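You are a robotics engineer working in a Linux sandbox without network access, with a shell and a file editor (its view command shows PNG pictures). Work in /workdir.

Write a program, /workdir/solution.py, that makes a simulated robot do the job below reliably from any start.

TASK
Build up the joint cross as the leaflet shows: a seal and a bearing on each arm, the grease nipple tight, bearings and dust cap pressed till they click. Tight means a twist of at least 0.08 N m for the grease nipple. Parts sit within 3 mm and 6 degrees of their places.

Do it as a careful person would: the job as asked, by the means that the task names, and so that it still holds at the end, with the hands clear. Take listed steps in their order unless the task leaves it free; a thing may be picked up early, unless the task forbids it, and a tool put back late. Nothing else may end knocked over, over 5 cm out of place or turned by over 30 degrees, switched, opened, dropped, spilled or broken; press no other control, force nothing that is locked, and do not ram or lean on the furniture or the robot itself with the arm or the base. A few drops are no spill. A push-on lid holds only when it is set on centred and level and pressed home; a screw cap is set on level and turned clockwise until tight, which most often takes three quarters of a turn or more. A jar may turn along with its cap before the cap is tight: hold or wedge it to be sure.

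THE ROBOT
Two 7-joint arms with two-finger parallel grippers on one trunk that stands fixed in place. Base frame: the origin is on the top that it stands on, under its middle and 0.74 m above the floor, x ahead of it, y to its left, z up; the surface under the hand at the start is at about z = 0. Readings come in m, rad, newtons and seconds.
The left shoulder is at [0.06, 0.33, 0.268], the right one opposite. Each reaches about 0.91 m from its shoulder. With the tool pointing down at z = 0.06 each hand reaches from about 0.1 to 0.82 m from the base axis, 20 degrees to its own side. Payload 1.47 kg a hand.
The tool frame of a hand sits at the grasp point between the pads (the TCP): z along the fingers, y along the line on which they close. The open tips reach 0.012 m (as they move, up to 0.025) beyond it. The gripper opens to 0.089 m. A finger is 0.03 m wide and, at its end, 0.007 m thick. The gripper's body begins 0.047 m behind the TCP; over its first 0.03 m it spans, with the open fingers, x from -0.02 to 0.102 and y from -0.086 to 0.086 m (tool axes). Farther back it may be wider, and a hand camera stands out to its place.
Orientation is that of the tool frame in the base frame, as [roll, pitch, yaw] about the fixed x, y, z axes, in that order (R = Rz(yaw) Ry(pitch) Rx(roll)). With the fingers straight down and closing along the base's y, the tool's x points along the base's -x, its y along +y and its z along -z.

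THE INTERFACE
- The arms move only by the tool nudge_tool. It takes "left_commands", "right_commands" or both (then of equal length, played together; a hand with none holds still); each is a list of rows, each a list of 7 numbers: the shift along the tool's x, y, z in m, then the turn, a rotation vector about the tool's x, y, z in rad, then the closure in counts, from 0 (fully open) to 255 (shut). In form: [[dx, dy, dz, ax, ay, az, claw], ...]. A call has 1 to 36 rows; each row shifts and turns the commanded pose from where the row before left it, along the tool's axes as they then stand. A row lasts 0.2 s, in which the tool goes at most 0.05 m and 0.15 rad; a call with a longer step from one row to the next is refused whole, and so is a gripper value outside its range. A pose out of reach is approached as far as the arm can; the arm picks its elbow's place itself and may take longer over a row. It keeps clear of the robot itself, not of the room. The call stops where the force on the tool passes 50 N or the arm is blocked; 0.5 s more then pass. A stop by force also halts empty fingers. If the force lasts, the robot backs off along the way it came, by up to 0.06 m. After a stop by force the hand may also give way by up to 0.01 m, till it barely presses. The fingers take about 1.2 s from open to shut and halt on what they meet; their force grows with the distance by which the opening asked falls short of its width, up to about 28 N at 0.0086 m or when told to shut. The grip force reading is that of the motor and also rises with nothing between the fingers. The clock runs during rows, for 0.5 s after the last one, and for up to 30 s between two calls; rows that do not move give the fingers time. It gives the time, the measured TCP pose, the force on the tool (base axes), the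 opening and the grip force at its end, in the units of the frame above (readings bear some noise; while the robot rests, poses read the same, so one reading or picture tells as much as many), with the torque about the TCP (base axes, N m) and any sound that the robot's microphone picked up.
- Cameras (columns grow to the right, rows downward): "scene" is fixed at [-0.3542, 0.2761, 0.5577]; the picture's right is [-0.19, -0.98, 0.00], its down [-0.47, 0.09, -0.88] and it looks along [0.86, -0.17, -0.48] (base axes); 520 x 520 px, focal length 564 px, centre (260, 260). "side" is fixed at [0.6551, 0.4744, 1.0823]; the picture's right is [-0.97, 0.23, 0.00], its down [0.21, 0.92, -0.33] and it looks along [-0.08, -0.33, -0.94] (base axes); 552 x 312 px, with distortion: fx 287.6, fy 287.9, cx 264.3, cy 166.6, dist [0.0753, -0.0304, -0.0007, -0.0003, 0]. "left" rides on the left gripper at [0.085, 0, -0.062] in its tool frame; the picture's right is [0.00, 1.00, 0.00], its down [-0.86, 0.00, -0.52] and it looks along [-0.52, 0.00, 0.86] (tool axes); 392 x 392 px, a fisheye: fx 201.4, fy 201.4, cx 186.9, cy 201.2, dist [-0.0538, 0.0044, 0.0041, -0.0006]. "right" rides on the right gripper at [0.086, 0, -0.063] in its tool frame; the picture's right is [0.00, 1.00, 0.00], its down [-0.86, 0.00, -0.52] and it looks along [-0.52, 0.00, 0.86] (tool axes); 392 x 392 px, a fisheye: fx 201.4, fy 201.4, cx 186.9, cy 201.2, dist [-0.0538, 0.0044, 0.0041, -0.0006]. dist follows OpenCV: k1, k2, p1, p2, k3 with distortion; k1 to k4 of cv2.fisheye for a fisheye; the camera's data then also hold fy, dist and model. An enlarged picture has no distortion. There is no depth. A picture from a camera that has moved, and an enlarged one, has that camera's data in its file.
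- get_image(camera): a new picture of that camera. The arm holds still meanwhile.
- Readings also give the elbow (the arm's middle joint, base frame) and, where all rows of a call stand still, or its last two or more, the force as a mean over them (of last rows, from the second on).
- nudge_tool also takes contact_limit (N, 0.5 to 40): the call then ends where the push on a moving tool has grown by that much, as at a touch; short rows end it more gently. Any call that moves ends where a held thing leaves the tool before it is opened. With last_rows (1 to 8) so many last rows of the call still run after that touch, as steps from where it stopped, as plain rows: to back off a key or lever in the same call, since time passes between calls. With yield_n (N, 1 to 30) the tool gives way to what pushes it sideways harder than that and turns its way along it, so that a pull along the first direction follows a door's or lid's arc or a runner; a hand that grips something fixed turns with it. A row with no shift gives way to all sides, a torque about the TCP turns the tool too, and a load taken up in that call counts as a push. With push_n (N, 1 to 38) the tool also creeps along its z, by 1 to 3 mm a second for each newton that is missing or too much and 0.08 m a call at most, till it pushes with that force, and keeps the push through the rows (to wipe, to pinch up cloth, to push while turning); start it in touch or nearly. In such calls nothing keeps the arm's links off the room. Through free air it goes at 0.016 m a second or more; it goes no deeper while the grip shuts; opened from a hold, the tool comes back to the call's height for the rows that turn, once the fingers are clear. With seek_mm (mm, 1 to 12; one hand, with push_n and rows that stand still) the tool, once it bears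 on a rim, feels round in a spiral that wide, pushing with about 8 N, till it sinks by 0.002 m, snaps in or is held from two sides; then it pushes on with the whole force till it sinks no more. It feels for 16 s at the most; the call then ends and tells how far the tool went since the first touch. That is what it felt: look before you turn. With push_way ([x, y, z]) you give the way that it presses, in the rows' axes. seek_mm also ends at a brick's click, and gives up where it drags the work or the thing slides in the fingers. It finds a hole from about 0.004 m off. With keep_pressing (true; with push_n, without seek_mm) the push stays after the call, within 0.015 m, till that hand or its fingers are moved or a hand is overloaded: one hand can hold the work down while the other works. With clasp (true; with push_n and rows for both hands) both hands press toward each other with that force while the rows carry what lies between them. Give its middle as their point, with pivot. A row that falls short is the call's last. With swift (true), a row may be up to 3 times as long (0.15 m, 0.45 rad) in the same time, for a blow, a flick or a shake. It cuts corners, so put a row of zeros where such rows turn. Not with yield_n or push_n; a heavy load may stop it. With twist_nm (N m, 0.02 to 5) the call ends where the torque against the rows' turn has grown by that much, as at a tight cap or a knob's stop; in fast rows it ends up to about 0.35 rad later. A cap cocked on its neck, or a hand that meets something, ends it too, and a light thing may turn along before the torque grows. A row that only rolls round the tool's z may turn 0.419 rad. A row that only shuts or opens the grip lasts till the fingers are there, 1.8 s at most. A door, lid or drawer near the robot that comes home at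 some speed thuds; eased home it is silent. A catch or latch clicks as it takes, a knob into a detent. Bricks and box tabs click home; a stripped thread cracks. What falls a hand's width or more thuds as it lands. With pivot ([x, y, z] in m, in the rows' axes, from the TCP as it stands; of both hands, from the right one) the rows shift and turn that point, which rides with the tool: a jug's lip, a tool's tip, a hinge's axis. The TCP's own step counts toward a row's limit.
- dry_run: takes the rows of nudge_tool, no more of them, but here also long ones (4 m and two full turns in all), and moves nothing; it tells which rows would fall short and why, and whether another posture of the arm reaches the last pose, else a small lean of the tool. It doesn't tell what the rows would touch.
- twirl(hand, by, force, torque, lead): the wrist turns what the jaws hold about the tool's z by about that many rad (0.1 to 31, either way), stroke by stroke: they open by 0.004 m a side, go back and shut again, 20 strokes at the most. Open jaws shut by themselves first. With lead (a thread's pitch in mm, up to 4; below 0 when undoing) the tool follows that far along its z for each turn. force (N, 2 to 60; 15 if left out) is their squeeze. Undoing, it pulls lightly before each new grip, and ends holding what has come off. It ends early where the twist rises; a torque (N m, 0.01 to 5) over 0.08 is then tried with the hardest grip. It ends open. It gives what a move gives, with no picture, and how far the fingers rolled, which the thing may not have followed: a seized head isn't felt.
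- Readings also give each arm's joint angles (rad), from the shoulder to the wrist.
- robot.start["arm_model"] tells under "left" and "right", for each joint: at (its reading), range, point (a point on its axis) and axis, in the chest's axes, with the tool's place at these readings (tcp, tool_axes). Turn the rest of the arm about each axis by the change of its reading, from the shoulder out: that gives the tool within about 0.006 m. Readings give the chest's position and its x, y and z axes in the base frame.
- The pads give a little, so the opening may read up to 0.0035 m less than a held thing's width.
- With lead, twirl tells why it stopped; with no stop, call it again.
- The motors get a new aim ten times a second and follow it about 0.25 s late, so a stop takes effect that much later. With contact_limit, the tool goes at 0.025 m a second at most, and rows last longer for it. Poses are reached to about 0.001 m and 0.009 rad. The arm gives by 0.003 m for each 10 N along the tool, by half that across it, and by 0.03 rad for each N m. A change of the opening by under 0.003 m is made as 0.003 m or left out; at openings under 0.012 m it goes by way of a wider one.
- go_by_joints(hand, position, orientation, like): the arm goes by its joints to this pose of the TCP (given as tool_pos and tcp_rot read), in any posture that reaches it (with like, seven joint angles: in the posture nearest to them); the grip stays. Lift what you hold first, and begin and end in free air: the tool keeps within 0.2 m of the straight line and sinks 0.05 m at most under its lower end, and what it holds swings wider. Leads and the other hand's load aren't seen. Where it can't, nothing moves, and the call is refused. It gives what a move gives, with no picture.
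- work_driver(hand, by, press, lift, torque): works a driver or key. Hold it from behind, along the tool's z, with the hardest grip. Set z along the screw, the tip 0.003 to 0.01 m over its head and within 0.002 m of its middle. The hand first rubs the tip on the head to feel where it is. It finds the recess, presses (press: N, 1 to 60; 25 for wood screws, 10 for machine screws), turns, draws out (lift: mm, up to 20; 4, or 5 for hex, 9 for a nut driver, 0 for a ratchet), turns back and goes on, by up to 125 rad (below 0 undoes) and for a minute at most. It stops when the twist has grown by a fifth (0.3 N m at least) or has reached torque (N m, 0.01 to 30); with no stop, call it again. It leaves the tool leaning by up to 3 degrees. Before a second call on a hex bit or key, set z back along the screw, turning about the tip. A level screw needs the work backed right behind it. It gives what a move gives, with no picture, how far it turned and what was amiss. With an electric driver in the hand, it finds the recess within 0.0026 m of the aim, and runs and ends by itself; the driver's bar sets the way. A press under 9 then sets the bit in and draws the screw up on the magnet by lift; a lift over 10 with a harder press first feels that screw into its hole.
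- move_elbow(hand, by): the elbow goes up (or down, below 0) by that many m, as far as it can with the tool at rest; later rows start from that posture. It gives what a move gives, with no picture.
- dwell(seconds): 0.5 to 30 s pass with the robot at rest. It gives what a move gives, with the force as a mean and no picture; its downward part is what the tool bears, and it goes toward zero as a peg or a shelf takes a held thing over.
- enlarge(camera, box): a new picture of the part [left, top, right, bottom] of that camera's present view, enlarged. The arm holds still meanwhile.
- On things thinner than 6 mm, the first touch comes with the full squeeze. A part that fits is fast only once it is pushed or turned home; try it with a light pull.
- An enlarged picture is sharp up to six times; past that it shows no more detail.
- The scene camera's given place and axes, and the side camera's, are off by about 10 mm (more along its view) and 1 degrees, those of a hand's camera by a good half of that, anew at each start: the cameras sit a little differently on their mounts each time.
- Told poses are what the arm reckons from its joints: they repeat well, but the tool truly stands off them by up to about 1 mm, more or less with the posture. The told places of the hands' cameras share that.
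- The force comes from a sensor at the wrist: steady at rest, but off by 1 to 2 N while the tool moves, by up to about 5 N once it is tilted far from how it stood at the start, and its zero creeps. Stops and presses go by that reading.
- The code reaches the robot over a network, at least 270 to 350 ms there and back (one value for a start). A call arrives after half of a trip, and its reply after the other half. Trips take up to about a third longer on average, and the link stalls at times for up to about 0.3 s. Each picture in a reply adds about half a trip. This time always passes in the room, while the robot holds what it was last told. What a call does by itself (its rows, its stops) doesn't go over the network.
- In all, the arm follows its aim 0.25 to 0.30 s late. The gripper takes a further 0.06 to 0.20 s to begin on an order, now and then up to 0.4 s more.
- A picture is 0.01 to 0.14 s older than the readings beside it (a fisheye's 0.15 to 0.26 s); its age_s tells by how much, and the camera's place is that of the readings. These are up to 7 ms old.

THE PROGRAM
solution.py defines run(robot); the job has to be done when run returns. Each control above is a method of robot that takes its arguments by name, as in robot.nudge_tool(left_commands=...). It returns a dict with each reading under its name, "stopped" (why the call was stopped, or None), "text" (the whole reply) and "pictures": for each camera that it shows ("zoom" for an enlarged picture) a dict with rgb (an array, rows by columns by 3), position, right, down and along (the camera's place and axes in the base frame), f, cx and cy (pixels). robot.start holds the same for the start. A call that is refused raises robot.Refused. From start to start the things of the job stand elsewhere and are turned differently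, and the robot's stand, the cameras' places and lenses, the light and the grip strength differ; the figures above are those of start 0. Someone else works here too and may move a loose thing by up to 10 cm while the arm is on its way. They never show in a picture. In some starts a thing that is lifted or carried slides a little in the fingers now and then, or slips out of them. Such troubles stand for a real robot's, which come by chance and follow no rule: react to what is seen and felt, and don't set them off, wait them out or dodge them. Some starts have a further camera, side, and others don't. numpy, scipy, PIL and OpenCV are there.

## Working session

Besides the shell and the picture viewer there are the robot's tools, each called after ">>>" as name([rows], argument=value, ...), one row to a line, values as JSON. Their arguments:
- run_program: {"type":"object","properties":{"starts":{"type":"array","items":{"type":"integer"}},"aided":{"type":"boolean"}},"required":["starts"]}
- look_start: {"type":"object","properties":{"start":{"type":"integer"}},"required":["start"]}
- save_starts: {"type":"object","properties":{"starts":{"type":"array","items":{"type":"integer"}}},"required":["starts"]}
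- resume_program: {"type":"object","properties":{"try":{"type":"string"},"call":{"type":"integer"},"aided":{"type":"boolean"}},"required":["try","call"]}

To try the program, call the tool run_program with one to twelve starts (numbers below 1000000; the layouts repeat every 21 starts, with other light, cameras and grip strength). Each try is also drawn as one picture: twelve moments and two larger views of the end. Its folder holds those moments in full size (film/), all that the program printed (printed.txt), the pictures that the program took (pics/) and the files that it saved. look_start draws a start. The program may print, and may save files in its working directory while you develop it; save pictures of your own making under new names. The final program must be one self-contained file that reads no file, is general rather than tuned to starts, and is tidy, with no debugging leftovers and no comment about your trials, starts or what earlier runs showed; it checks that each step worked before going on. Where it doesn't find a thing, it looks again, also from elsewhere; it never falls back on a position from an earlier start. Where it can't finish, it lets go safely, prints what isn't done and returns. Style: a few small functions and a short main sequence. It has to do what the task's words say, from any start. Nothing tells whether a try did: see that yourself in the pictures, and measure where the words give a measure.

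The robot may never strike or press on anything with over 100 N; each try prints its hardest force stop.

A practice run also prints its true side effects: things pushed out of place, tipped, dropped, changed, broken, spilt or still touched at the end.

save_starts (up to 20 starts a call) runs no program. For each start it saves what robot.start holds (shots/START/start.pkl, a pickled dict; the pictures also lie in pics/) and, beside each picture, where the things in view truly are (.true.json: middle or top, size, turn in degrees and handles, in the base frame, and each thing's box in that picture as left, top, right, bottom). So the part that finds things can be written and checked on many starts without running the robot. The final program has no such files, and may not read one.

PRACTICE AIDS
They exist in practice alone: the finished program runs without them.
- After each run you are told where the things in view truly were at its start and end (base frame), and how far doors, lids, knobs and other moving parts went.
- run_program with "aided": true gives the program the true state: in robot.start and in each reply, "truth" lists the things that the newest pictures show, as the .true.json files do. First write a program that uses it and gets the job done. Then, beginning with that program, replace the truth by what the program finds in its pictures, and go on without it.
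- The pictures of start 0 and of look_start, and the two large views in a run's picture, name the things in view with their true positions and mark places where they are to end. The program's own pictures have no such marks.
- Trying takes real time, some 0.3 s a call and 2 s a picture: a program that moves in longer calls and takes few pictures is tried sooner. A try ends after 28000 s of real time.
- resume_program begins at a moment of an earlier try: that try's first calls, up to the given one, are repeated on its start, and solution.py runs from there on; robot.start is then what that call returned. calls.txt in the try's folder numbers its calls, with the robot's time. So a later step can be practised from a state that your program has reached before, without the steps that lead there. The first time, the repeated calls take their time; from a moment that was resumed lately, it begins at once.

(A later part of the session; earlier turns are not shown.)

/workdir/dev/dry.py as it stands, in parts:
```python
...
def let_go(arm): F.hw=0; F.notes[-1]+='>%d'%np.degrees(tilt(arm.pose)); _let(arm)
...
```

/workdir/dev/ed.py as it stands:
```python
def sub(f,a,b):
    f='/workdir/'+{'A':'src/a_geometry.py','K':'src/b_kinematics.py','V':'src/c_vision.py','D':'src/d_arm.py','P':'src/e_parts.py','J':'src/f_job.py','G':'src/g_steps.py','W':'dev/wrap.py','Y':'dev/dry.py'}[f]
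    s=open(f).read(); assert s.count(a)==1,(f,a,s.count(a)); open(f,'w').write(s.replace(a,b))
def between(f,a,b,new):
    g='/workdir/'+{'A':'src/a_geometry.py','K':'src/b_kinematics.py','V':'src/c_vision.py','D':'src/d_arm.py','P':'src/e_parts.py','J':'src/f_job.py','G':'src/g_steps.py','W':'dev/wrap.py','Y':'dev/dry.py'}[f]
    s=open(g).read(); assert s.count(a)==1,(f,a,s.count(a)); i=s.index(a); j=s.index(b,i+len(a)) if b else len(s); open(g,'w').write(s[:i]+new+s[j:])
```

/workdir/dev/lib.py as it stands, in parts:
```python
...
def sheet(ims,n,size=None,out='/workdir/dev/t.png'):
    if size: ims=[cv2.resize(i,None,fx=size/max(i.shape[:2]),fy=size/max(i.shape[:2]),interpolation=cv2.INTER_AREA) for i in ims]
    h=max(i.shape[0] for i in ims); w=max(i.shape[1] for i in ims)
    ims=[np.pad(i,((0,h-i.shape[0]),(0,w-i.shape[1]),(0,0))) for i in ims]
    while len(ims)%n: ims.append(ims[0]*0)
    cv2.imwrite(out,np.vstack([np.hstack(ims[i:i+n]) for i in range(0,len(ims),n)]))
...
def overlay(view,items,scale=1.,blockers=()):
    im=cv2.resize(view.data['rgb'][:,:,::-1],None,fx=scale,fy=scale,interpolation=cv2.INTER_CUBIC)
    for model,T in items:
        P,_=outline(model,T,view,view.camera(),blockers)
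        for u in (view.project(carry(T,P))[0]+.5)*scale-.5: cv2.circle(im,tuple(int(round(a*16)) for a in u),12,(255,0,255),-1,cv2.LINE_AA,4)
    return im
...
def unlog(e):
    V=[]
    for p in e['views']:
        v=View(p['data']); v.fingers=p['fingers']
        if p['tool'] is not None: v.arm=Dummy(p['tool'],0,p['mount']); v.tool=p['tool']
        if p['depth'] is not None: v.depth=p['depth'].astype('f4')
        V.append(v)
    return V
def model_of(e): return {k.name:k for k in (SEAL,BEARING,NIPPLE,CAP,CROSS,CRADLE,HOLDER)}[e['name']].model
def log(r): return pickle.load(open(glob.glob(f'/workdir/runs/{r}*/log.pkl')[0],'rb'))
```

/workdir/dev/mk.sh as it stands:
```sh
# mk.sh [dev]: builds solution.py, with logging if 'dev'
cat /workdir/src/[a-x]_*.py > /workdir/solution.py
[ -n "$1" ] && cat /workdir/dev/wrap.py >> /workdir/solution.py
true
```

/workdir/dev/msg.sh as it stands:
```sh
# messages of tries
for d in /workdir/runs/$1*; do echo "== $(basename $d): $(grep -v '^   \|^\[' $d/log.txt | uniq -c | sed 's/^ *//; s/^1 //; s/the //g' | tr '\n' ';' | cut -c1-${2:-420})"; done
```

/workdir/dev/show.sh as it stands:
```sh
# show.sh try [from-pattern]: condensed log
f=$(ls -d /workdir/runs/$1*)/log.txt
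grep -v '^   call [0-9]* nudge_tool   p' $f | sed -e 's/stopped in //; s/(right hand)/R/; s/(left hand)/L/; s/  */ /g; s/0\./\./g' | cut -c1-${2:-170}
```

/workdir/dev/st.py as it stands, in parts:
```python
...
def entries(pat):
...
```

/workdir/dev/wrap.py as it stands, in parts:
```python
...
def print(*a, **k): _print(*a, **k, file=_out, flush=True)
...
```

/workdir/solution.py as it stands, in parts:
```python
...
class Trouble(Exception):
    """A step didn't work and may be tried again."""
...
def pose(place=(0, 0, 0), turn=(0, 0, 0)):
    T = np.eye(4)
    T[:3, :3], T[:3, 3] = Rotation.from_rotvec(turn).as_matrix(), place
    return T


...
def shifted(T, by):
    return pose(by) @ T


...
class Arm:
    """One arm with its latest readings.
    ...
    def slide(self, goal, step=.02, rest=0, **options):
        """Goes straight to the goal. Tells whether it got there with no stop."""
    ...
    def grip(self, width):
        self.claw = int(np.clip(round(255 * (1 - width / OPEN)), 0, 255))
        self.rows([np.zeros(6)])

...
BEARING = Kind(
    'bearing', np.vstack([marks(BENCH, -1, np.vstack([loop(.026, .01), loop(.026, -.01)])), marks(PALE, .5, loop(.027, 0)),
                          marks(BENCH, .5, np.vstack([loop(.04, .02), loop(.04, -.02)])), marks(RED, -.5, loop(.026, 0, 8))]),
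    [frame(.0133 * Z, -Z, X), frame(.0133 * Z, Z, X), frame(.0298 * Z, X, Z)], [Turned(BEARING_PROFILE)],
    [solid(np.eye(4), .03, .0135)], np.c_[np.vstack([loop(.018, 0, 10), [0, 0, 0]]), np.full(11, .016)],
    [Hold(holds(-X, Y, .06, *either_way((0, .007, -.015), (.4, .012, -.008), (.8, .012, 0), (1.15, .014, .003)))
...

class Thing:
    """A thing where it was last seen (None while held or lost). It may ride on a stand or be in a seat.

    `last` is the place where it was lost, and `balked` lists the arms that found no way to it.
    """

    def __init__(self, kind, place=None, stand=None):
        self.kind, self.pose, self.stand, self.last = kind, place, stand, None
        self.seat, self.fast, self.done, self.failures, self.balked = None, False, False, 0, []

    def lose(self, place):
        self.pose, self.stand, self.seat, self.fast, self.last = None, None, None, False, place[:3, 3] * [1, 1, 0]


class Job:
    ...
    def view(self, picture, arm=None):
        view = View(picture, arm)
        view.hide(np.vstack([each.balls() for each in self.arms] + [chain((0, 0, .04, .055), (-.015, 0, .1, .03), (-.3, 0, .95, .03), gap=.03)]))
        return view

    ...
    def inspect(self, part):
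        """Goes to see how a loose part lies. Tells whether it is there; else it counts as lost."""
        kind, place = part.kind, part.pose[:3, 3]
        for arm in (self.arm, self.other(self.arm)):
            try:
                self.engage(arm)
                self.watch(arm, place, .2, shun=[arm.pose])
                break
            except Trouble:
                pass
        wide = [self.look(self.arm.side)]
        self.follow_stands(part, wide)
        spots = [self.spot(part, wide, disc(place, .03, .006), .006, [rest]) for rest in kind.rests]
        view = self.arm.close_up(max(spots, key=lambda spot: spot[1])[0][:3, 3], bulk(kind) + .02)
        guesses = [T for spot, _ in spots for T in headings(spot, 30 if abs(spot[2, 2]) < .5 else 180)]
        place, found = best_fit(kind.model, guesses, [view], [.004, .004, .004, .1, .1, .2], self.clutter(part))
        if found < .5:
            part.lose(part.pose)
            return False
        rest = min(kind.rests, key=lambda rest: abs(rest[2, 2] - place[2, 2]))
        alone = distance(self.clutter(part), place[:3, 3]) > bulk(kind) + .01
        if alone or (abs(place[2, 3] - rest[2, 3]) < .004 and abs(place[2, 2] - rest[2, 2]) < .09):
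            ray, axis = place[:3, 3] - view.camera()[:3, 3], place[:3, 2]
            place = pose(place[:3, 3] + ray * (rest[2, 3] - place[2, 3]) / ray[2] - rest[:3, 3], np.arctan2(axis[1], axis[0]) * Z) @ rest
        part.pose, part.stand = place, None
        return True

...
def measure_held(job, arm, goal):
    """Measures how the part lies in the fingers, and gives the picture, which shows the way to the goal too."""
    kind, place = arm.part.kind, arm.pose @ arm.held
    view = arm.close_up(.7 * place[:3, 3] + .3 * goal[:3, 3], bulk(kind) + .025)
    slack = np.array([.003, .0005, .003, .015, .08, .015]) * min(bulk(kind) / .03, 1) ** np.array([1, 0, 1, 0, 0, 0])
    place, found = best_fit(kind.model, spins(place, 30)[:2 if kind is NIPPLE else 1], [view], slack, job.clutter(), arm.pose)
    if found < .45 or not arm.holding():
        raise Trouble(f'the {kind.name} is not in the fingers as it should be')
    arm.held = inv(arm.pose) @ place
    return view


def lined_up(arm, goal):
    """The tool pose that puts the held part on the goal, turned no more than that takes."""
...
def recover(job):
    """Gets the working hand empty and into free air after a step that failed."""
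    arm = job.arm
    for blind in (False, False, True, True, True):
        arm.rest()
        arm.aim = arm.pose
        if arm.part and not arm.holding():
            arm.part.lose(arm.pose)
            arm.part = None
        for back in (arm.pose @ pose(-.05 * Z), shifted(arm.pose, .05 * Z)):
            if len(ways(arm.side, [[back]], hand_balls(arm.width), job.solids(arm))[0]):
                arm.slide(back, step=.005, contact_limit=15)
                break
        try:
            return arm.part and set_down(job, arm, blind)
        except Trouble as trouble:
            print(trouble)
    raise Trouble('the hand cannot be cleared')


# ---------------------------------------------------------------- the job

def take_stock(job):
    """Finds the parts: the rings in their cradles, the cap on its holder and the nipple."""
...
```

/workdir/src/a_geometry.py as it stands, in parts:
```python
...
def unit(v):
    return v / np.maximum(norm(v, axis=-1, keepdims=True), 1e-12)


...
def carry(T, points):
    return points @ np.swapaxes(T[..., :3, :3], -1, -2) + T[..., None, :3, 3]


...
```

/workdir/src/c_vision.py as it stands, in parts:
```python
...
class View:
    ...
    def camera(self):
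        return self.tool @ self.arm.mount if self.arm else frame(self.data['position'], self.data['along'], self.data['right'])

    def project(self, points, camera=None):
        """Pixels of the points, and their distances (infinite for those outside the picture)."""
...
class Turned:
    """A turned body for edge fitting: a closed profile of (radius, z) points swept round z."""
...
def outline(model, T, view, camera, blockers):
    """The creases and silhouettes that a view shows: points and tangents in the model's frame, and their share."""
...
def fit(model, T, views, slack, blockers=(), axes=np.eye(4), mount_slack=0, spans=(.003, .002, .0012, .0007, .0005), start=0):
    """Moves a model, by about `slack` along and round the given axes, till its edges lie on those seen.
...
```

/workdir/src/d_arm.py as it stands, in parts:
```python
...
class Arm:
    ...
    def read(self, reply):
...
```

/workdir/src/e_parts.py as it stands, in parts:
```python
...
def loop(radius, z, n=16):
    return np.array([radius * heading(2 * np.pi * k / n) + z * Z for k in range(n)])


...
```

```bash
cd /workdir && export OMP_NUM_THREADS=1 && sed -i 's/P,_=outline(model,T,view/P,_,_=outline(model,T,view/' dev/lib.py && cat dev/st.py && cat > dev/h3.py <<'E'
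exec(open('/workdir/dev/st.py').read().split("if __name__")[0])
import collections
G=collections.defaultdict(list)
for e in entries(sys.argv[1]):
    if e['name']=='cross': continue
    V=unlog(e); sh=outline(model_of(e),e['R'],V[0],V[0].camera(),e['blockers'])[2]
    G[e['fn'],e['name']].append((sh,e['found']))
for k,v in sorted(G.items()):
    v=np.array(v); print(k,len(v),'share',np.percentile(v[:,0],[0,10,50]).round(2),'found',np.percentile(v[:,1],[0,10,50]).round(2))
E
python3 dev/h3.py 019
```

```text
exec(open('/workdir/dev/lib.py').read())
import re,os
def entries(pat):
    for d in sorted(glob.glob('/workdir/runs/'+pat+'*')):
        if not os.path.exists(d+'/log.pkl'): continue
        L=pickle.load(open(d+'/log.pkl','rb')); prev=''; step=''
        for line in open(d+'/log.txt'):
            if line.startswith('['): step=line.split()[2]; n=0
            m=re.match(r'\s+#(\d+) (\w+) .*truth-fit \[(.*)\]',line)
            if m:
                e=L[int(m[1])]; e.update(fn=m[2],truth=e['R'][:3,3]+np.array(m[3].split(),float)/1000,run=os.path.basename(d),i=int(m[1]),step=step,n=n); n+=1
                yield e
if __name__=='__main__':
    E=list(entries('018'))
    for name in ('seal','bearing','grease nipple','dust cap'):
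        S=[e for e in E if e['name']==name and e['fn']=='measure_held' and e['n']==0 and e['step']=='put_on']
        a=np.array([(e['truth']-e['T'][:3,3])@e['axes'][:3,:3] for e in S])*1000; b=np.array([(e['truth']-e['R'][:3,3])@e['axes'][:3,:3] for e in S])*1000
        print(name,len(S),'nominal',np.median(a,0).round(1),a.std(0).round(1),'fit',np.median(b,0).round(1),b.std(0).round(1))
        print('   big',[(e['run'][9:],e['i'],x.round(1).tolist(),y.round(1).tolist()) for e,x,y in zip(S,a,b) if norm(x)>3 or norm(y)>3])
        S=[e for e in E if e['name']==name and e['fn']=='sight' and e['found']>.42]
        b=np.array([(e['truth']-e['R'][:3,3]) for e in S])*1000
        print('   sight',len(S),np.median(np.abs(b),0),[(e['run'][9:],e['i'],round(float(e['found']),2),y.round(1).tolist()) for e,y in zip(S,b) if norm(y)>3][:12])
('inspect', 'grease nipple') 7 share [0.16 0.44 1.  ] found [0.15 0.18 0.71]
('measure_held', 'bearing') 16 share [0.71 0.72 0.74] found [0.72 0.79 0.88]
('measure_held', 'dust cap') 4 share [0.73 0.73 0.73] found [0.89 0.9  0.93]
('measure_held', 'grease nipple') 17 share [0.73 0.74 0.91] found [0.71 0.73 0.81]
('measure_held', 'seal') 16 share [0.58 0.59 0.61] found [0.93 0.98 1.  ]
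('short_of_seat', 'bearing') 16 share [0.52 0.52 0.52] found [0.68 0.73 0.85]
('short_of_seat', 'dust cap') 4 share [1. 1. 1.] found [0.85 0.85 0.87]
('short_of_seat', 'grease nipple') 8 share [0.96 0.97 0.98] found [0.55 0.56 0.63]
('short_of_seat', 'seal') 16 share [0.37 0.38 0.61] found [0.67 0.74 0.8 ]
('sight', 'bearing') 16 share [0.89 0.9  0.91] found [0.46 0.55 0.62]
('sight', 'dust cap') 4 share [1. 1. 1.] found [0.87 0.87 0.91]
('sight', 'grease nipple') 19 share [1. 1. 1.] found [0.75 0.76 0.87]
('sight', 'seal') 16 share [0.91 0.91 1.  ] found [0.69 0.78 0.94]
```

```bash
cd /workdir && export OMP_NUM_THREADS=1 && cat > dev/h4.py <<'E'
exec(open('/workdir/dev/st.py').read().split("if __name__")[0])
E=sorted([e for e in entries(sys.argv[1]) if e['name']==sys.argv[2] and e['fn']==sys.argv[3]],key=lambda e:e['found'])
ims=[]
for e in E[:2]+E[-1:]:
    v=unlog(e)[0]; m=model_of(e)
    ims.append(overlay(v,[],420/max(v.size)))
for e in E[:2]+E[-1:]:
    v=unlog(e)[0]; m=model_of(e)
    im=overlay(v,[(m,e['R'])],420/max(v.size),e['blockers']); cv2.putText(im,'%s %.2f'%(e['run'],e['found']),(4,16),0,.55,(0,255,255),1); ims.append(im)
sheet(ims,3)
E
python3 dev/h4.py 019 bearing sight
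```

```text
(no output)
```

View /workdir/dev/t.png

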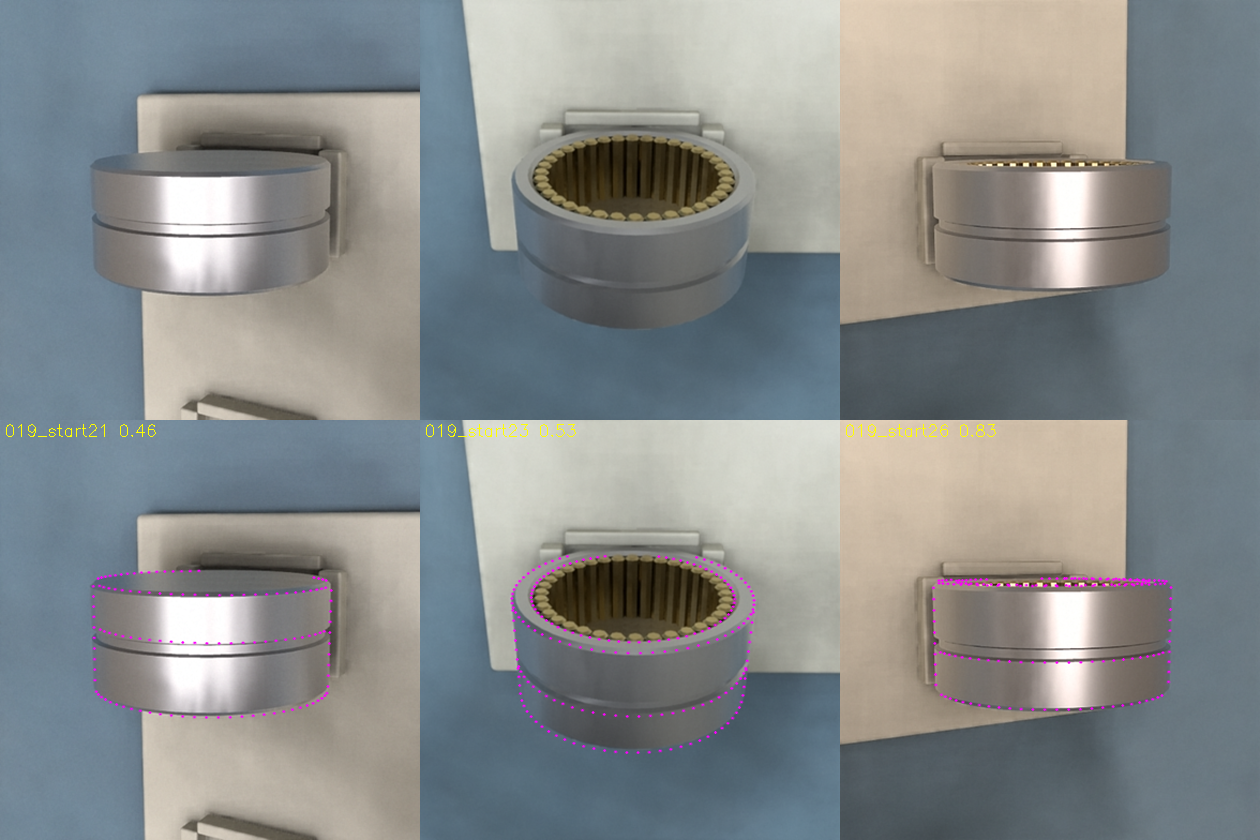

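```bash
cd /workdir && export OMP_NUM_THREADS=1 && cat > dev/h5.py <<'E'
exec(open('/workdir/dev/st.py').read().split("if __name__")[0])
E=[e for e in entries('019') if e['name']=='bearing']
def prof(r=.0298,h=.0133,c=.001,g=(-.003,-.0013),ri=.0251):
    return [(0,-h),(r-c,-h),(r,c-h)]+[(r,z) for z in g]+[(r,h-c),(r-c,h),(ri,h),(0,h)] if c else [(0,-h),(r,-h)]+[(r,z) for z in g]+[(r,h),(ri,h),(0,h)]
for kw in eval(sys.argv[1]):
    M=[Turned(prof(**kw))]; out=[]
    for fn in ('sight','measure_held','short_of_seat'):
        b=[];f=[]
        for e in [e for e in E if e['fn']==fn]:
            R,_,found=fit(M,e['R'],unlog(e),e['slack'],e['blockers'],e['axes']); b.append((e['truth']-R[:3,3])@R[:3,:3]*1000); f.append(found)
        b=np.array(b); out.append('%s z %.1f sd %.2f f %s'%(fn[:5],np.median(b[:,2]),norm(b.std(0)),np.percentile(f,[0,50]).round(2)))
    print(kw,' | '.join(out),flush=True)
E
(python3 dev/h5.py "[dict(c=0,g=(-.003,)),dict(),dict(c=.0007),dict(c=.0013),dict(h=.0135)]" > /tmp/a &
python3 dev/h5.py "[dict(g=(-.0013,)),dict(g=(-.0026,-.0008)),dict(g=(-.002,)),dict(r=.03,h=.0135),dict(r=.0296,h=.013)]" > /tmp/b; wait); sleep 3; cat /tmp/a /tmp/b
```

```text
{'c': 0, 'g': (-0.003,)} sight z 0.3 sd 0.80 f [0.45 0.6 ] | measu z 1.0 sd 2.27 f [0.84 0.89] | short z -1.1 sd 0.82 f [0.69 0.85]
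{} sight z 0.1 sd 0.86 f [0.49 0.56] | measu z -0.2 sd 1.01 f [0.74 0.85] | short z -0.6 sd 0.82 f [0.71 0.78]
{'c': 0.0007} sight z 0.2 sd 0.84 f [0.52 0.6 ] | measu z 0.3 sd 1.03 f [0.76 0.82] | short z -0.7 sd 0.83 f [0.66 0.76]
{'c': 0.0013} sight z 0.5 sd 0.84 f [0.44 0.5 ] | measu z -0.2 sd 1.07 f [0.71 0.85] | short z -0.6 sd 0.93 f [0.53 0.63]
{'h': 0.0135} sight z 0.2 sd 0.85 f [0.49 0.58] | measu z -0.2 sd 1.18 f [0.72 0.85] | short z -0.6 sd 0.83 f [0.66 0.76]
{'g': (-0.0013,)} sight z 0.2 sd 0.87 f [0.51 0.58] | measu z -0.1 sd 1.00 f [0.72 0.86] | short z -0.5 sd 0.82 f [0.67 0.81]
{'g': (-0.0026, -0.0008)} sight z 0.3 sd 0.85 f [0.54 0.64] | measu z -0.2 sd 0.99 f [0.77 0.86] | short z -0.6 sd 0.82 f [0.75 0.85]
{'g': (-0.002,)} sight z 0.4 sd 0.85 f [0.54 0.6 ] | measu z -0.1 sd 0.99 f [0.74 0.89] | short z -0.5 sd 0.81 f [0.77 0.85]
{'r': 0.03, 'h': 0.0135} sight z 0.0 sd 0.80 f [0.57 0.64] | measu z 0.4 sd 1.07 f [0.71 0.84] | short z -0.6 sd 0.80 f [0.68 0.77]
{'r': 0.0296, 'h': 0.013} sight z -0.1 sd 0.90 f [0.47 0.54] | measu z -0.6 sd 1.56 f [0.53 0.86] | short z -0.9 sd 0.86 f [0.62 0.7 ]
```

```bash
cd /workdir && export OMP_NUM_THREADS=1 && (python3 dev/h5.py "[dict(r=.03,h=.0133,g=(-.0026,-.0008)),dict(r=.03,h=.0135,g=(-.0026,-.0008)),dict(r=.03,h=.0133,g=(-.0024,-.0006),ri=.0255)]" > /tmp/a &
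python3 dev/h5.py "[dict(r=.03,h=.0133,g=(-.0024,-.0006)),dict(r=.0302,h=.0134,g=(-.0025,-.0007)),dict(r=.03,h=.0133,g=(-.0024,-.0006),ri=.0262)]" > /tmp/b; wait); sleep 3; cat /tmp/a /tmp/b
```

```text
{'r': 0.03, 'h': 0.0133, 'g': (-0.0026, -0.0008)} sight z 0.2 sd 0.85 f [0.57 0.64] | measu z 0.2 sd 1.00 f [0.78 0.86] | short z -0.6 sd 0.80 f [0.67 0.84]
{'r': 0.03, 'h': 0.0135, 'g': (-0.0026, -0.0008)} sight z 0.0 sd 0.79 f [0.61 0.69] | measu z 0.4 sd 1.06 f [0.76 0.86] | short z -0.6 sd 0.80 f [0.74 0.84]
{'r': 0.03, 'h': 0.0133, 'g': (-0.0024, -0.0006), 'ri': 0.0255} sight z 0.1 sd 0.80 f [0.61 0.69] | measu z 0.2 sd 1.06 f [0.79 0.88] | short z -0.5 sd 0.79 f [0.69 0.83]
{'r': 0.03, 'h': 0.0133, 'g': (-0.0024, -0.0006)} sight z 0.3 sd 0.82 f [0.58 0.62] | measu z 0.2 sd 1.01 f [0.79 0.87] | short z -0.5 sd 0.79 f [0.69 0.84]
{'r': 0.0302, 'h': 0.0134, 'g': (-0.0025, -0.0007)} sight z 0.1 sd 0.81 f [0.57 0.67] | measu z 0.7 sd 1.07 f [0.81 0.86] | short z -0.5 sd 0.79 f [0.74 0.84]
{'r': 0.03, 'h': 0.0133, 'g': (-0.0024, -0.0006), 'ri': 0.0262} sight z -0.0 sd 0.79 f [0.68 0.73] | measu z 0.2 sd 1.03 f [0.81 0.85] | short z -0.5 sd 0.79 f [0.69 0.84]
```

```bash
cd /workdir && export OMP_NUM_THREADS=1 && python3 - <<'E'
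exec(open('dev/ed.py').read())
between('P',"BEARING_PROFILE =","PEG =","""BEARING_PROFILE = [(0, -.0134), (.029, -.0134), (.03, -.0124), (.03, -.0025), (.03, -.0007), (.03, .0124), (.029, .0134),
                   (.0262, .0134), (0, .0134)]
""")
E
cat > dev/h6.py <<'E'
exec(open('/workdir/dev/st.py').read().split("if __name__")[0])
rows=[]
for pat in ('018','019'):
  for e in entries(pat):
    if e['name']!='bearing' or e['found']<.45: continue
    v=unlog(e)[0]; T=e['R']; eye=carry(inv(T),v.camera()[None,:3,3])[0]; side=np.sign(eye[2]); c=abs(unit(eye-side*.0134*Z)[2])
    pts=np.vstack([loop(r,side*.0134) for r in (.012,.018,.023)]); px,far=v.project(carry(T,pts)); ok=np.isfinite(far)
    L=v.light[px[ok,1].round().astype(int),px[ok,0].round().astype(int)]
    ring=loop(.028,side*.0134); px,far=v.project(carry(T,ring)); ok=np.isfinite(far); M=v.light[px[ok,1].round().astype(int),px[ok,0].round().astype(int)]
    rows.append((side,c,np.median(np.log(L[:,0]/L[:,2])),np.median(np.log(L[:,0]/L[:,2]))-np.median(np.log(M[:,0]/M[:,2]))))
r=np.array(rows)
for s in (1,-1):
  for lo,hi in ((0,.1),(.1,.25),(.25,.5),(.5,1)):
    x=r[(r[:,0]==s)&(r[:,1]>=lo)&(r[:,1]<hi)]
    if len(x): print(s,lo,len(x),np.percentile(x[:,2],[0,10,50,90,100]).round(2),np.percentile(x[:,3],[0,10,50,90,100]).round(2))
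E
python3 dev/h6.py
```

```text
1 0 9 [-0.02 -0.01  0.04  1.07  1.16] [-0.04 -0.03  0.03  0.09  0.15]
1 0.1 5 [-0.02  0.2   0.56  1.05  1.08] [-0.04 -0.03  0.09  0.41  0.41]
1 0.25 71 [-0.02  0.08  0.67  1.13  1.15] [-0.89 -0.66  0.57  0.78  0.81]
1 0.5 57 [0.04 0.07 0.29 0.45 0.52] [-0.86 -0.65  0.3   0.37  0.43]
-1 0 5 [-0.19 -0.16 -0.02 -0.    0.01] [-0.01 -0.01  0.    0.02  0.03]
-1 0.1 4 [-0.27 -0.25 -0.12  0.01  0.02] [-0.04 -0.03 -0.01  0.    0.01]
-1 0.25 13 [-0.3  -0.28 -0.13 -0.    0.02] [-0.07 -0.06 -0.02 -0.02 -0.01]
-1 0.5 15 [-0.28 -0.27 -0.2  -0.17 -0.13] [-0.09 -0.04 -0.01 -0.   -0.  ]
```

```bash
cd /workdir && export OMP_NUM_THREADS=1 && python3 - <<'E'
exec(open('dev/ed.py').read())
sub('J','''class Thing:
''','''def turned_over(kind, place, view):
    """Whether a view shows a bearing the other way round than this pose has it. Its needles are of brass."""
    def warmth(*radii):
        pixels = view.project(carry(place, np.vstack([loop(radius, .0134 * np.sign(facing)) for radius in radii])))[0]
        red, _, blue = view.light[tuple(np.clip(pixels, 0, view.size - 1).astype(int).T[::-1])].T
        return np.median(np.log(red / blue))

    facing = unit((view.camera() - place)[:3, 3]) @ place[:3, 2]
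    return kind is BEARING and abs(facing) > .3 and (warmth(.012, .018, .023) > warmth(.028) + .13) != (facing > 0)


class Thing:
''')
sub('J',"""        rest = min(kind.rests, key=lambda rest: abs(rest[2, 2] - place[2, 2]))
""","""        if turned_over(kind, place, view):
            place = place @ pose(turn=np.pi * X)
        rest = min(kind.rests, key=lambda rest: abs(rest[2, 2] - place[2, 2]))
""")
sub('G',"""    arm.held = inv(arm.pose) @ place
    return view""","""    arm.held = inv(arm.pose) @ place
    if turned_over(kind, place, view):
        arm.held = arm.held @ pose(turn=np.pi * X)
        raise Trouble('the bearing is held the wrong way round')
    return view""")
sub('G',"""            print(trouble)
    raise Trouble('the hand cannot be cleared')
""","""            print(trouble)
    # No way was found to a free place: the part is lowered on to whatever lies below it.
    arm.slide(shifted(arm.pose, -arm.pose[2, 3] * Z), contact_limit=4)
    part = arm.part
    let_go(arm)
    part.lose(part.pose)
""")
open('dev/drop.py','w').write('''

# ---- development: let parts fall on purpose
_swing, _take2, _bring = Arm.swing, take, bring
_PEND, _RNG = [], [None]
def _maybe(arm, p, where):
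    if arm.part and arm.part.kind.name in _PEND and _RNG[0].random() < p:
        _PEND.remove(arm.part.kind.name); print('DROP', arm.part.kind.name, where, arm.pose[:3, 3].round(2))
        arm.grip(arm.hold.opening); arm.rest(); arm.grip(0)
def _sw(arm, q): _swing(arm, q); _maybe(arm, .4, 'swing')
Arm.swing = _sw
def take(arm, *a): _take2(arm, *a); _maybe(arm, .3, 'lift')
def bring(job, arm, *a):
    r = _bring(job, arm, *a); _maybe(arm, 1, 'arrival'); return r
_run2 = run
def run(robot):
    _RNG[0] = np.random.default_rng(int(abs(robot.start['left_tool_pos'][0] + 3 * robot.start['right_tool_pos'][2]) * 1e4))
    _PEND[:] = ['seal', 'bearing', 'grease nipple', 'dust cap']
    _run2(robot)
''')
E
sh dev/mk.sh dev; cat dev/drop.py >> solution.py; timeout 500 python3 dev/dry.py 5 | tail -3
```

```text
the bearing is held the wrong way round
the bearing is held the wrong way round
5 t25 calls 571 low 0.043 Ls0/0>0 Ls0/0>0 Ls0/15>0 Ls0/45>0 Lb0/0>0 Lb0/0>0 Lb0/15>15 Lb1/30>0 Lb0/0>0 Lb0/0>0 Lb0/0>0 Lb0/0>0 Lb0/15>14 Lb0/0>0 Lb0/0>0 Lb0/15>14 Lb0/0>0 Lb0/30>14 Lg0/5>84 twirl36 Ld0/0>0
```

>>> run_program(starts=[44,46,54,48], aided=true)

```text
start 44: the program ran to its end; ended at 1280 s after 655 calls; force stops 0; side effects: cross seal is still touched; picture: runs/020_start44/film.png
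truly, at the start (base frame, m): red seal middle [0.524, 0.118, 0.037], turned -159.0 degrees; red seal middle [0.431, 0.082, 0.037], turned -159.0 degrees; red seal middle [0.831, 0.034, 0.037], turned 162.0 degrees; red seal middle [0.736, 0.065, 0.037], turned 162.0 degrees; needle bearing middle [0.551, 0.048, 0.038], turned -159.0 degrees; needle bearing middle [0.458, 0.012, 0.038], turned -159.0 degrees; needle bearing middle [0.808, -0.037, 0.038], turned 162.0 degrees; needle bearing middle [0.713, -0.006, 0.038], turned 162.0 degrees; grease nipple middle [0.159, 0.067, 0.009], turned -41.0 degrees; yellow dust cap middle [0.058, 0.129, 0.034], turned -91.0 degrees; leaflet middle [0.651, -0.318, 0.133], turned -161.0 degrees; bearing cradle middle [0.492, 0.063, 0.008], turned -159.0 degrees
truly, at the end (base frame, m): red seal middle [0.219, 0.096, 0.081], turned 46.0 degrees; red seal middle [0.495, 0.16, 0.08], turned -1.0 degrees; red seal middle [0.306, 0.009, 0.077], turned -135.0 degrees; red seal middle [0.234, 0.009, 0.077], turned 135.0 degrees; needle bearing middle [0.553, 0.047, 0.038], turned -159.0 degrees; needle bearing middle [0.46, 0.011, 0.038], turned -159.0 degrees; needle bearing middle [0.807, -0.038, 0.038], turned 162.0 degrees; needle bearing middle [0.712, -0.006, 0.038], turned 162.0 degrees; grease nipple middle [0.475, -0.153, 0.009], turned -90.0 degrees; yellow dust cap middle [0.058, 0.129, 0.034], turned -91.0 degrees; bearing cradle middle [0.494, 0.061, 0.008], turned -159.0 degrees; bearing cradle middle [0.771, 0.011, 0.008], turned 162.0 degrees; nipple holder middle [0.082, 0.128, 0.017], turned 179.0 degrees

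start 46: the program ran to its end; ended at 980 s after 523 calls; force stops 0; side effects: none; picture: runs/020_start46/film.png
truly, at the start (base frame, m): red seal middle [0.367, -0.155, 0.037], turned 3.0 degrees; red seal middle [0.467, -0.15, 0.037], turned 3.0 degrees; red seal middle [0.105, -0.168, 0.037], turned 5.0 degrees; red seal middle [0.205, -0.159, 0.037], turned 5.0 degrees; needle bearing middle [0.363, -0.081, 0.038], turned 3.0 degrees; needle bearing middle [0.463, -0.075, 0.038], turned 3.0 degrees; needle bearing middle [0.099, -0.093, 0.038], turned 5.0 degrees; needle bearing middle [0.199, -0.085, 0.038], turned 5.0 degrees; grease nipple middle [0.781, -0.025, 0.009], turned -119.0 degrees; yellow dust cap middle [0.799, -0.192, 0.034], turned 127.0 degrees; bearing cradle middle [0.415, -0.113, 0.008], turned 3.0 degrees; bearing cradle middle [0.152, -0.124, 0.008], turned 5.0 degrees; leaflet middle [0.585, 0.206, 0.133], turned 12.0 degrees
truly, at the end (base frame, m): red seal middle [0.579, 0.006, 0.08], turned 46.0 degrees; red seal middle [0.557, 0.03, 0.013], turned 5.0 degrees; red seal middle [0.666, -0.081, 0.077], turned -135.0 degrees; red seal middle [0.594, -0.081, 0.077], turned 135.0 degrees; needle bearing middle [0.363, -0.081, 0.038], turned 3.0 degrees; needle bearing middle [0.463, -0.075, 0.038], turned 3.0 degrees; needle bearing middle [0.099, -0.093, 0.038], turned 5.0 degrees; needle bearing middle [0.199, -0.085, 0.038], turned 5.0 degrees; grease nipple middle [0.781, -0.025, 0.009], turned -119.0 degrees; yellow dust cap middle [0.799, -0.192, 0.034], turned 127.0 degrees

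start 54: the program ran to its end; ended at 2830 s after 1233 calls; force stops 0; side effects: none; picture: runs/020_start54/film.png
truly, at the start (base frame, m): red seal middle [0.114, -0.067, 0.037], turned -76.0 degrees; red seal middle [0.139, -0.163, 0.037], turned -76.0 degrees; red seal middle [0.117, 0.216, 0.037], turned -100.0 degrees; red seal middle [0.1, 0.118, 0.037], turned -100.0 degrees; needle bearing middle [0.187, -0.048, 0.038], turned -76.0 degrees; needle bearing middle [0.212, -0.145, 0.038], turned -76.0 degrees; needle bearing middle [0.191, 0.204, 0.038], turned -100.0 degrees; needle bearing middle [0.174, 0.105, 0.038], turned -100.0 degrees; grease nipple middle [0.262, -0.527, 0.009], turned 70.0 degrees; yellow dust cap middle [0.329, -0.582, 0.034], turned -1.0 degrees; nipple holder middle [0.329, -0.558, 0.017], turned -91.0 degrees; bearing cradle middle [0.166, -0.105, 0.008], turned -76.0 degrees; leaflet middle [0.606, -0.184, 0.133], turned -90.0 degrees
truly, at the end (base frame, m): red seal middle [0.291, -0.366, 0.078], turned -135.0 degrees; red seal middle [0.219, -0.366, 0.077], turned 135.0 degrees; red seal middle [0.219, -0.294, 0.078], turned 45.0 degrees; red seal middle [0.291, -0.294, 0.077], turned -45.0 degrees; needle bearing middle [0.305, -0.38, 0.078], turned -135.0 degrees; needle bearing middle [0.205, -0.28, 0.078], turned 45.0 degrees; needle bearing middle [0.205, -0.38, 0.078], turned 135.0 degrees; needle bearing middle [0.305, -0.28, 0.078], turned -45.0 degrees; grease nipple middle [0.255, -0.33, 0.119], turned 153.0 degrees; yellow dust cap middle [0.329, -0.582, 0.034], turned -2.0 degrees

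start 48: the program ran to its end; ended at 652 s after 372 calls; force stops 0; side effects: none; picture: runs/020_start48/film.png
truly, at the start (base frame, m): red seal middle [0.169, -0.115, 0.037], turned -45.0 degrees; red seal middle [0.24, -0.185, 0.037], turned -45.0 degrees; red seal middle [0.07, 0.155, 0.037], turned -61.0 degrees; red seal middle [0.118, 0.068, 0.037], turned -61.0 degrees; needle bearing middle [0.221, -0.061, 0.038], turned -45.0 degrees; needle bearing middle [0.292, -0.131, 0.038], turned -45.0 degrees; needle bearing middle [0.135, 0.192, 0.038], turned -61.0 degrees; needle bearing middle [0.184, 0.104, 0.038], turned -61.0 degrees; grease nipple middle [0.572, -0.343, 0.009], turned -141.0 degrees; yellow dust cap middle [0.558, -0.484, 0.034], turned 32.0 degrees; leaflet middle [0.502, -0.023, 0.133], turned -49.0 degrees; bearing cradle middle [0.232, -0.121, 0.008], turned -45.0 degrees; bearing cradle middle [0.129, 0.131, 0.008], turned -61.0 degrees
truly, at the end (base frame, m): red seal middle [0.465, -0.265, 0.078], turned -90.0 degrees; red seal middle [0.414, -0.195, 0.017], turned 0.0 degrees; red seal middle [0.363, -0.265, 0.078], turned 90.0 degrees; red seal middle [0.414, -0.214, 0.078], turned 0.0 degrees; needle bearing middle [0.221, -0.061, 0.038], turned -45.0 degrees; needle bearing middle [0.292, -0.131, 0.038], turned -45.0 degrees; needle bearing middle [0.135, 0.192, 0.038], turned -61.0 degrees; needle bearing middle [0.184, 0.104, 0.038], turned -61.0 degrees; grease nipple middle [0.572, -0.343, 0.009], turned -141.0 degrees; yellow dust cap middle [0.558, -0.484, 0.034], turned 32.0 degrees
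```

```bash
cd /workdir; sh dev/msg.sh 020 700; sh dev/show.sh 020_start44 150 | awk '/DROP/{f=1} f' | grep -v 'spot holder\|track holder\|spot cradle\|track cradle' | head -60
```

```text
== 020_start44: DROP grease nipple lift [0.15 0.07 0.1 ];grease nipple cannot be carried on;DROP seal arrival [0.2  0.11 0.13];seal is not in fingers as it should be;seal is not home;seal is nowhere to be seen;seal is no longer on cross;5 fingers missed seal;seal is not in fingers as it should be;Traceback (most recent call last):;  File "solution.py", line 1371, in attempt;  File "solution.py", line 1463, in g;  File "solution.py", line 1311, in mount;  File "solution.py", line 1162, in fetch;  File "solution.py", line 1463, in g;  File "solution.py", line 1212, in set_down;  File "solution.py", line 1184, in measure_held;<run_path>.Trouble: seal is not in fingers as it should be;;During handling of above 
== 020_start46: DROP seal arrival [0.56 0.02 0.12];seal is not in fingers as it should be;seal is not home;fingers missed seal;2 seal is not home;fingers missed seal;seal is not home;seal cannot be carried on;seal could not be taken up;2 seal is not home;seal cannot be carried on;fingers missed seal;seal is not home;Stopped: seal could not be fitted;Not done: 2 x seal;Not done: 4 x bearing;Not done: 1 x grease nipple;Not done: 1 x dust cap;END calls 523 t 980.1 cpu 137;
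== 020_start48: DROP seal arrival [ 0.42 -0.17  0.12];seal is not in fingers as it should be;6 seal could not be taken up;Stopped: seal could not be fitted;Not done: 1 x seal;Not done: 4 x bearing;Not done: 1 x grease nipple;Not done: 1 x dust cap;END calls 372 t 651.9 cpu 128;
== 020_start54: DROP seal lift [ 0.14 -0.15  0.15];seal cannot be carried on;DROP bearing swing [ 0.34 -0.23  0.18];bearing is not in fingers as it should be;bearing is nowhere to be seen;DROP grease nipple swing [ 0.25 -0.45  0.16];grease nipple is not in fingers as it should be;DROP dust cap lift [ 0.33 -0.58  0.12];dust cap cannot be carried on;3 dust cap is nowhere to be seen;fingers missed dust cap;2 dust cap is nowhere to be seen;Stopped: dust cap could not be fitted;Not done: 1 x dust cap;END calls 1232 t 2829.2 cpu 635;
DROP grease nipple lift [.15 .07 .1 ]
[47 t100] set_down w .0000
the grease nipple cannot be carried on
[47 t100] recover !!!!
[49 t104] clear_away ====
 spot grease nipple .83 [.13 .028 .009] x [. . 1.] z [.85 .52 . ]
 #7 <genexpr> holder found .63 at [.0816 .1281 . ] moved [ .2 -.1 . ] turn [ . . -.007] 
 #8 <genexpr> holder found .63 at [.0816 .1281 . ] moved [ .2 -.1 . ] turn [ . . -.007] 
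 spot grease nipple 1.07 [.13 .028 .008] x [. . 1.] z [-.33 -.94 . ]
 #9 inspect grease nipple found .80 at [.1339 .0276 .0087] moved [3.9 . .2] turn [ .001 -.001 -.368] truth-fit [1.1 1.4 .3]
 #10 <genexpr> holder found .68 at [.0811 .1279 . ] moved [-.5 -.2 . ] turn [. . .005] 
 #11 <genexpr> holder found .68 at [.0811 .1279 . ] moved [-.5 -.2 . ] turn [. . .005] 
 spot grease nipple 1.07 [.131 .028 .009] x [. . 1.] z [.69 .72 . ]
 #12 sight grease nipple found .93 at [.1337 .0275 .0085] moved [-.2 . . ] turn [. . .004] truth-fit [1.3 1.5 .5]
[61 t122] take right grease nipple hold 2 tilt 5
[65 t133] set_down w .0289
 #13 measure_held grease nipple found .88 at [ .4737 -.152 .0384] moved [ .5 -.9 -.1] turn [ .001 -.007 .001] truth-fit [ 1.3 -. -.4]
 call 72 nudge_tool row 16 R: changed by as much as wa p [ .4751 -.1601 .03 ] F [-.4, -.3, .8] w .0289
[74 t155] mount ==== seal
 #14 <genexpr> cradle found .56 at [.4912 .0627 . ] moved [-3.7 -2.1 . ] turn [ . . -.027] 
 #15 <genexpr> cradle found .56 at [.4912 .0627 . ] moved [-3.7 -2.1 . ] turn [ . . -.027] 
 #16 sight seal found .82 at [.4299 .0828 .037 ] moved [-.4 .2 . ] turn [ . . -.025] truth-fit [ 1.1 -.8 . ]
[79 t160] take right seal hold 0 tilt 0
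[83 t172] put_on w .0099
DROP seal arrival [.2 .11 .13]
 #17 measure_held seal found .67 at [.2122 .1182 .0725] moved [11.7 1.3 5.7] turn [.027 .019 .018] truth-fit [ -9.2 -7.2 -31.5]
the seal is not in the fingers as it should be
[90 t186] recover !!!!
[92 t191] mount ==== seal
 #18 <genexpr> cradle found .59 at [.4908 .0631 . ] moved [-.4 .4 . ] turn [. . .013] 
 #19 <genexpr> cradle found .59 at [.4908 .0631 . ] moved [-.4 .4 . ] turn [. . .013] 
 #20 sight seal found .79 at [.5234 .1191 .037 ] moved [.6 .6 . ] turn [ . . -.042] truth-fit [ .6 -1.1 . ]
[97 t199] take right seal hold 0 tilt 0
[101 t211] put_on w .0099
 #21 measure_held seal found .79 at [.2046 .1127 .0836] moved [ .4 .8 -. ] turn [-.024 .004 -.006] truth-fit [-.6 .3 -.6]
 #22 put_on cross found .70 at [ .2692 .0449 -.0001] moved [-.3 .1 -.1] turn [ . . -.] 
[120 t243] push_home 
 #23 short_of_seat seal found .41 at [.2194 .095 .0785] moved [ .5 -.1 -19.9] turn [ .001 -.003 . ] truth-fit [-.4 1. 2.5]
the seal is not home
[131 t261] recover !!!!
[133 t266] mount ==== seal
 #24 <genexpr> cradle found .45 at [.7749 .0097 . ] moved [-7.1 -3.9 . ] turn [ . . -.012] 
 #25 <genexpr> cradle found .43 at [.7748 .0097 . ] moved [3.6 2.6 . ] turn [. . .023] 
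 #26 sight seal found .86 at [.7343 .0661 .037 ] moved [-5.9 2.6 . ] turn [ . . -.01] truth-fit [ 1.7 -1.1 . ]
[139 t273] take right seal hold 0 tilt 30
[143 t284] put_on w .0099
 REFUSED 144 go_by_joints it found no way there; nothing moved [1.01 .21 . 1.91 . 1.02 1.8 ]
 #27 measure_held seal found .86 at [ .2046 -.0217 .0773] moved [-.8 .2 .9] turn [ .004 -.003 .005] truth-fit [ .4 -.3 -.3]
 #28 put_on cross found .79 at [ .2695 .0445 -.0001] moved [-. -.4 -.1] turn [ . . -.] 
[161 t311] push_home 
 #29 short_of_seat seal found .82 at [.2343 .0091 .0779] moved [-.1 .4 .8] turn [-.001 .005 . ] truth-fit [-.3 -.1 -.9]
[179 t338] mount ==== seal
 #30 <genexpr> cradle found .59 at [.7704 .0118 . ] moved [-4.6 2.1 . ] turn [. . .005] 
 #31 <genexpr> cradle found .59 at [.7704 .0118 . ] moved [-4.6 2.1 . ] turn [. . .005] 
 #32 sight seal found .78 at [.8298 .0331 .037 ] moved [-.5 -1. . ] turn [. . .033] truth-fit [1.2 .9 . ]
[186 t347] take right seal hold 0 tilt 59
[190 t358] put_on w .0099
 #33 measure_held seal found .78 at [ .3356 -.0213 .0779] moved [-.2 -.3 .1] turn [ .025 -.002 .007] truth-fit [ .4 .3 -.9]
 #34 put_on cross found .77 at [ .2695 .0447 -. ] moved [-. -.1 -. ] turn [ . . -.] 
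[205 t383] push_home 
```

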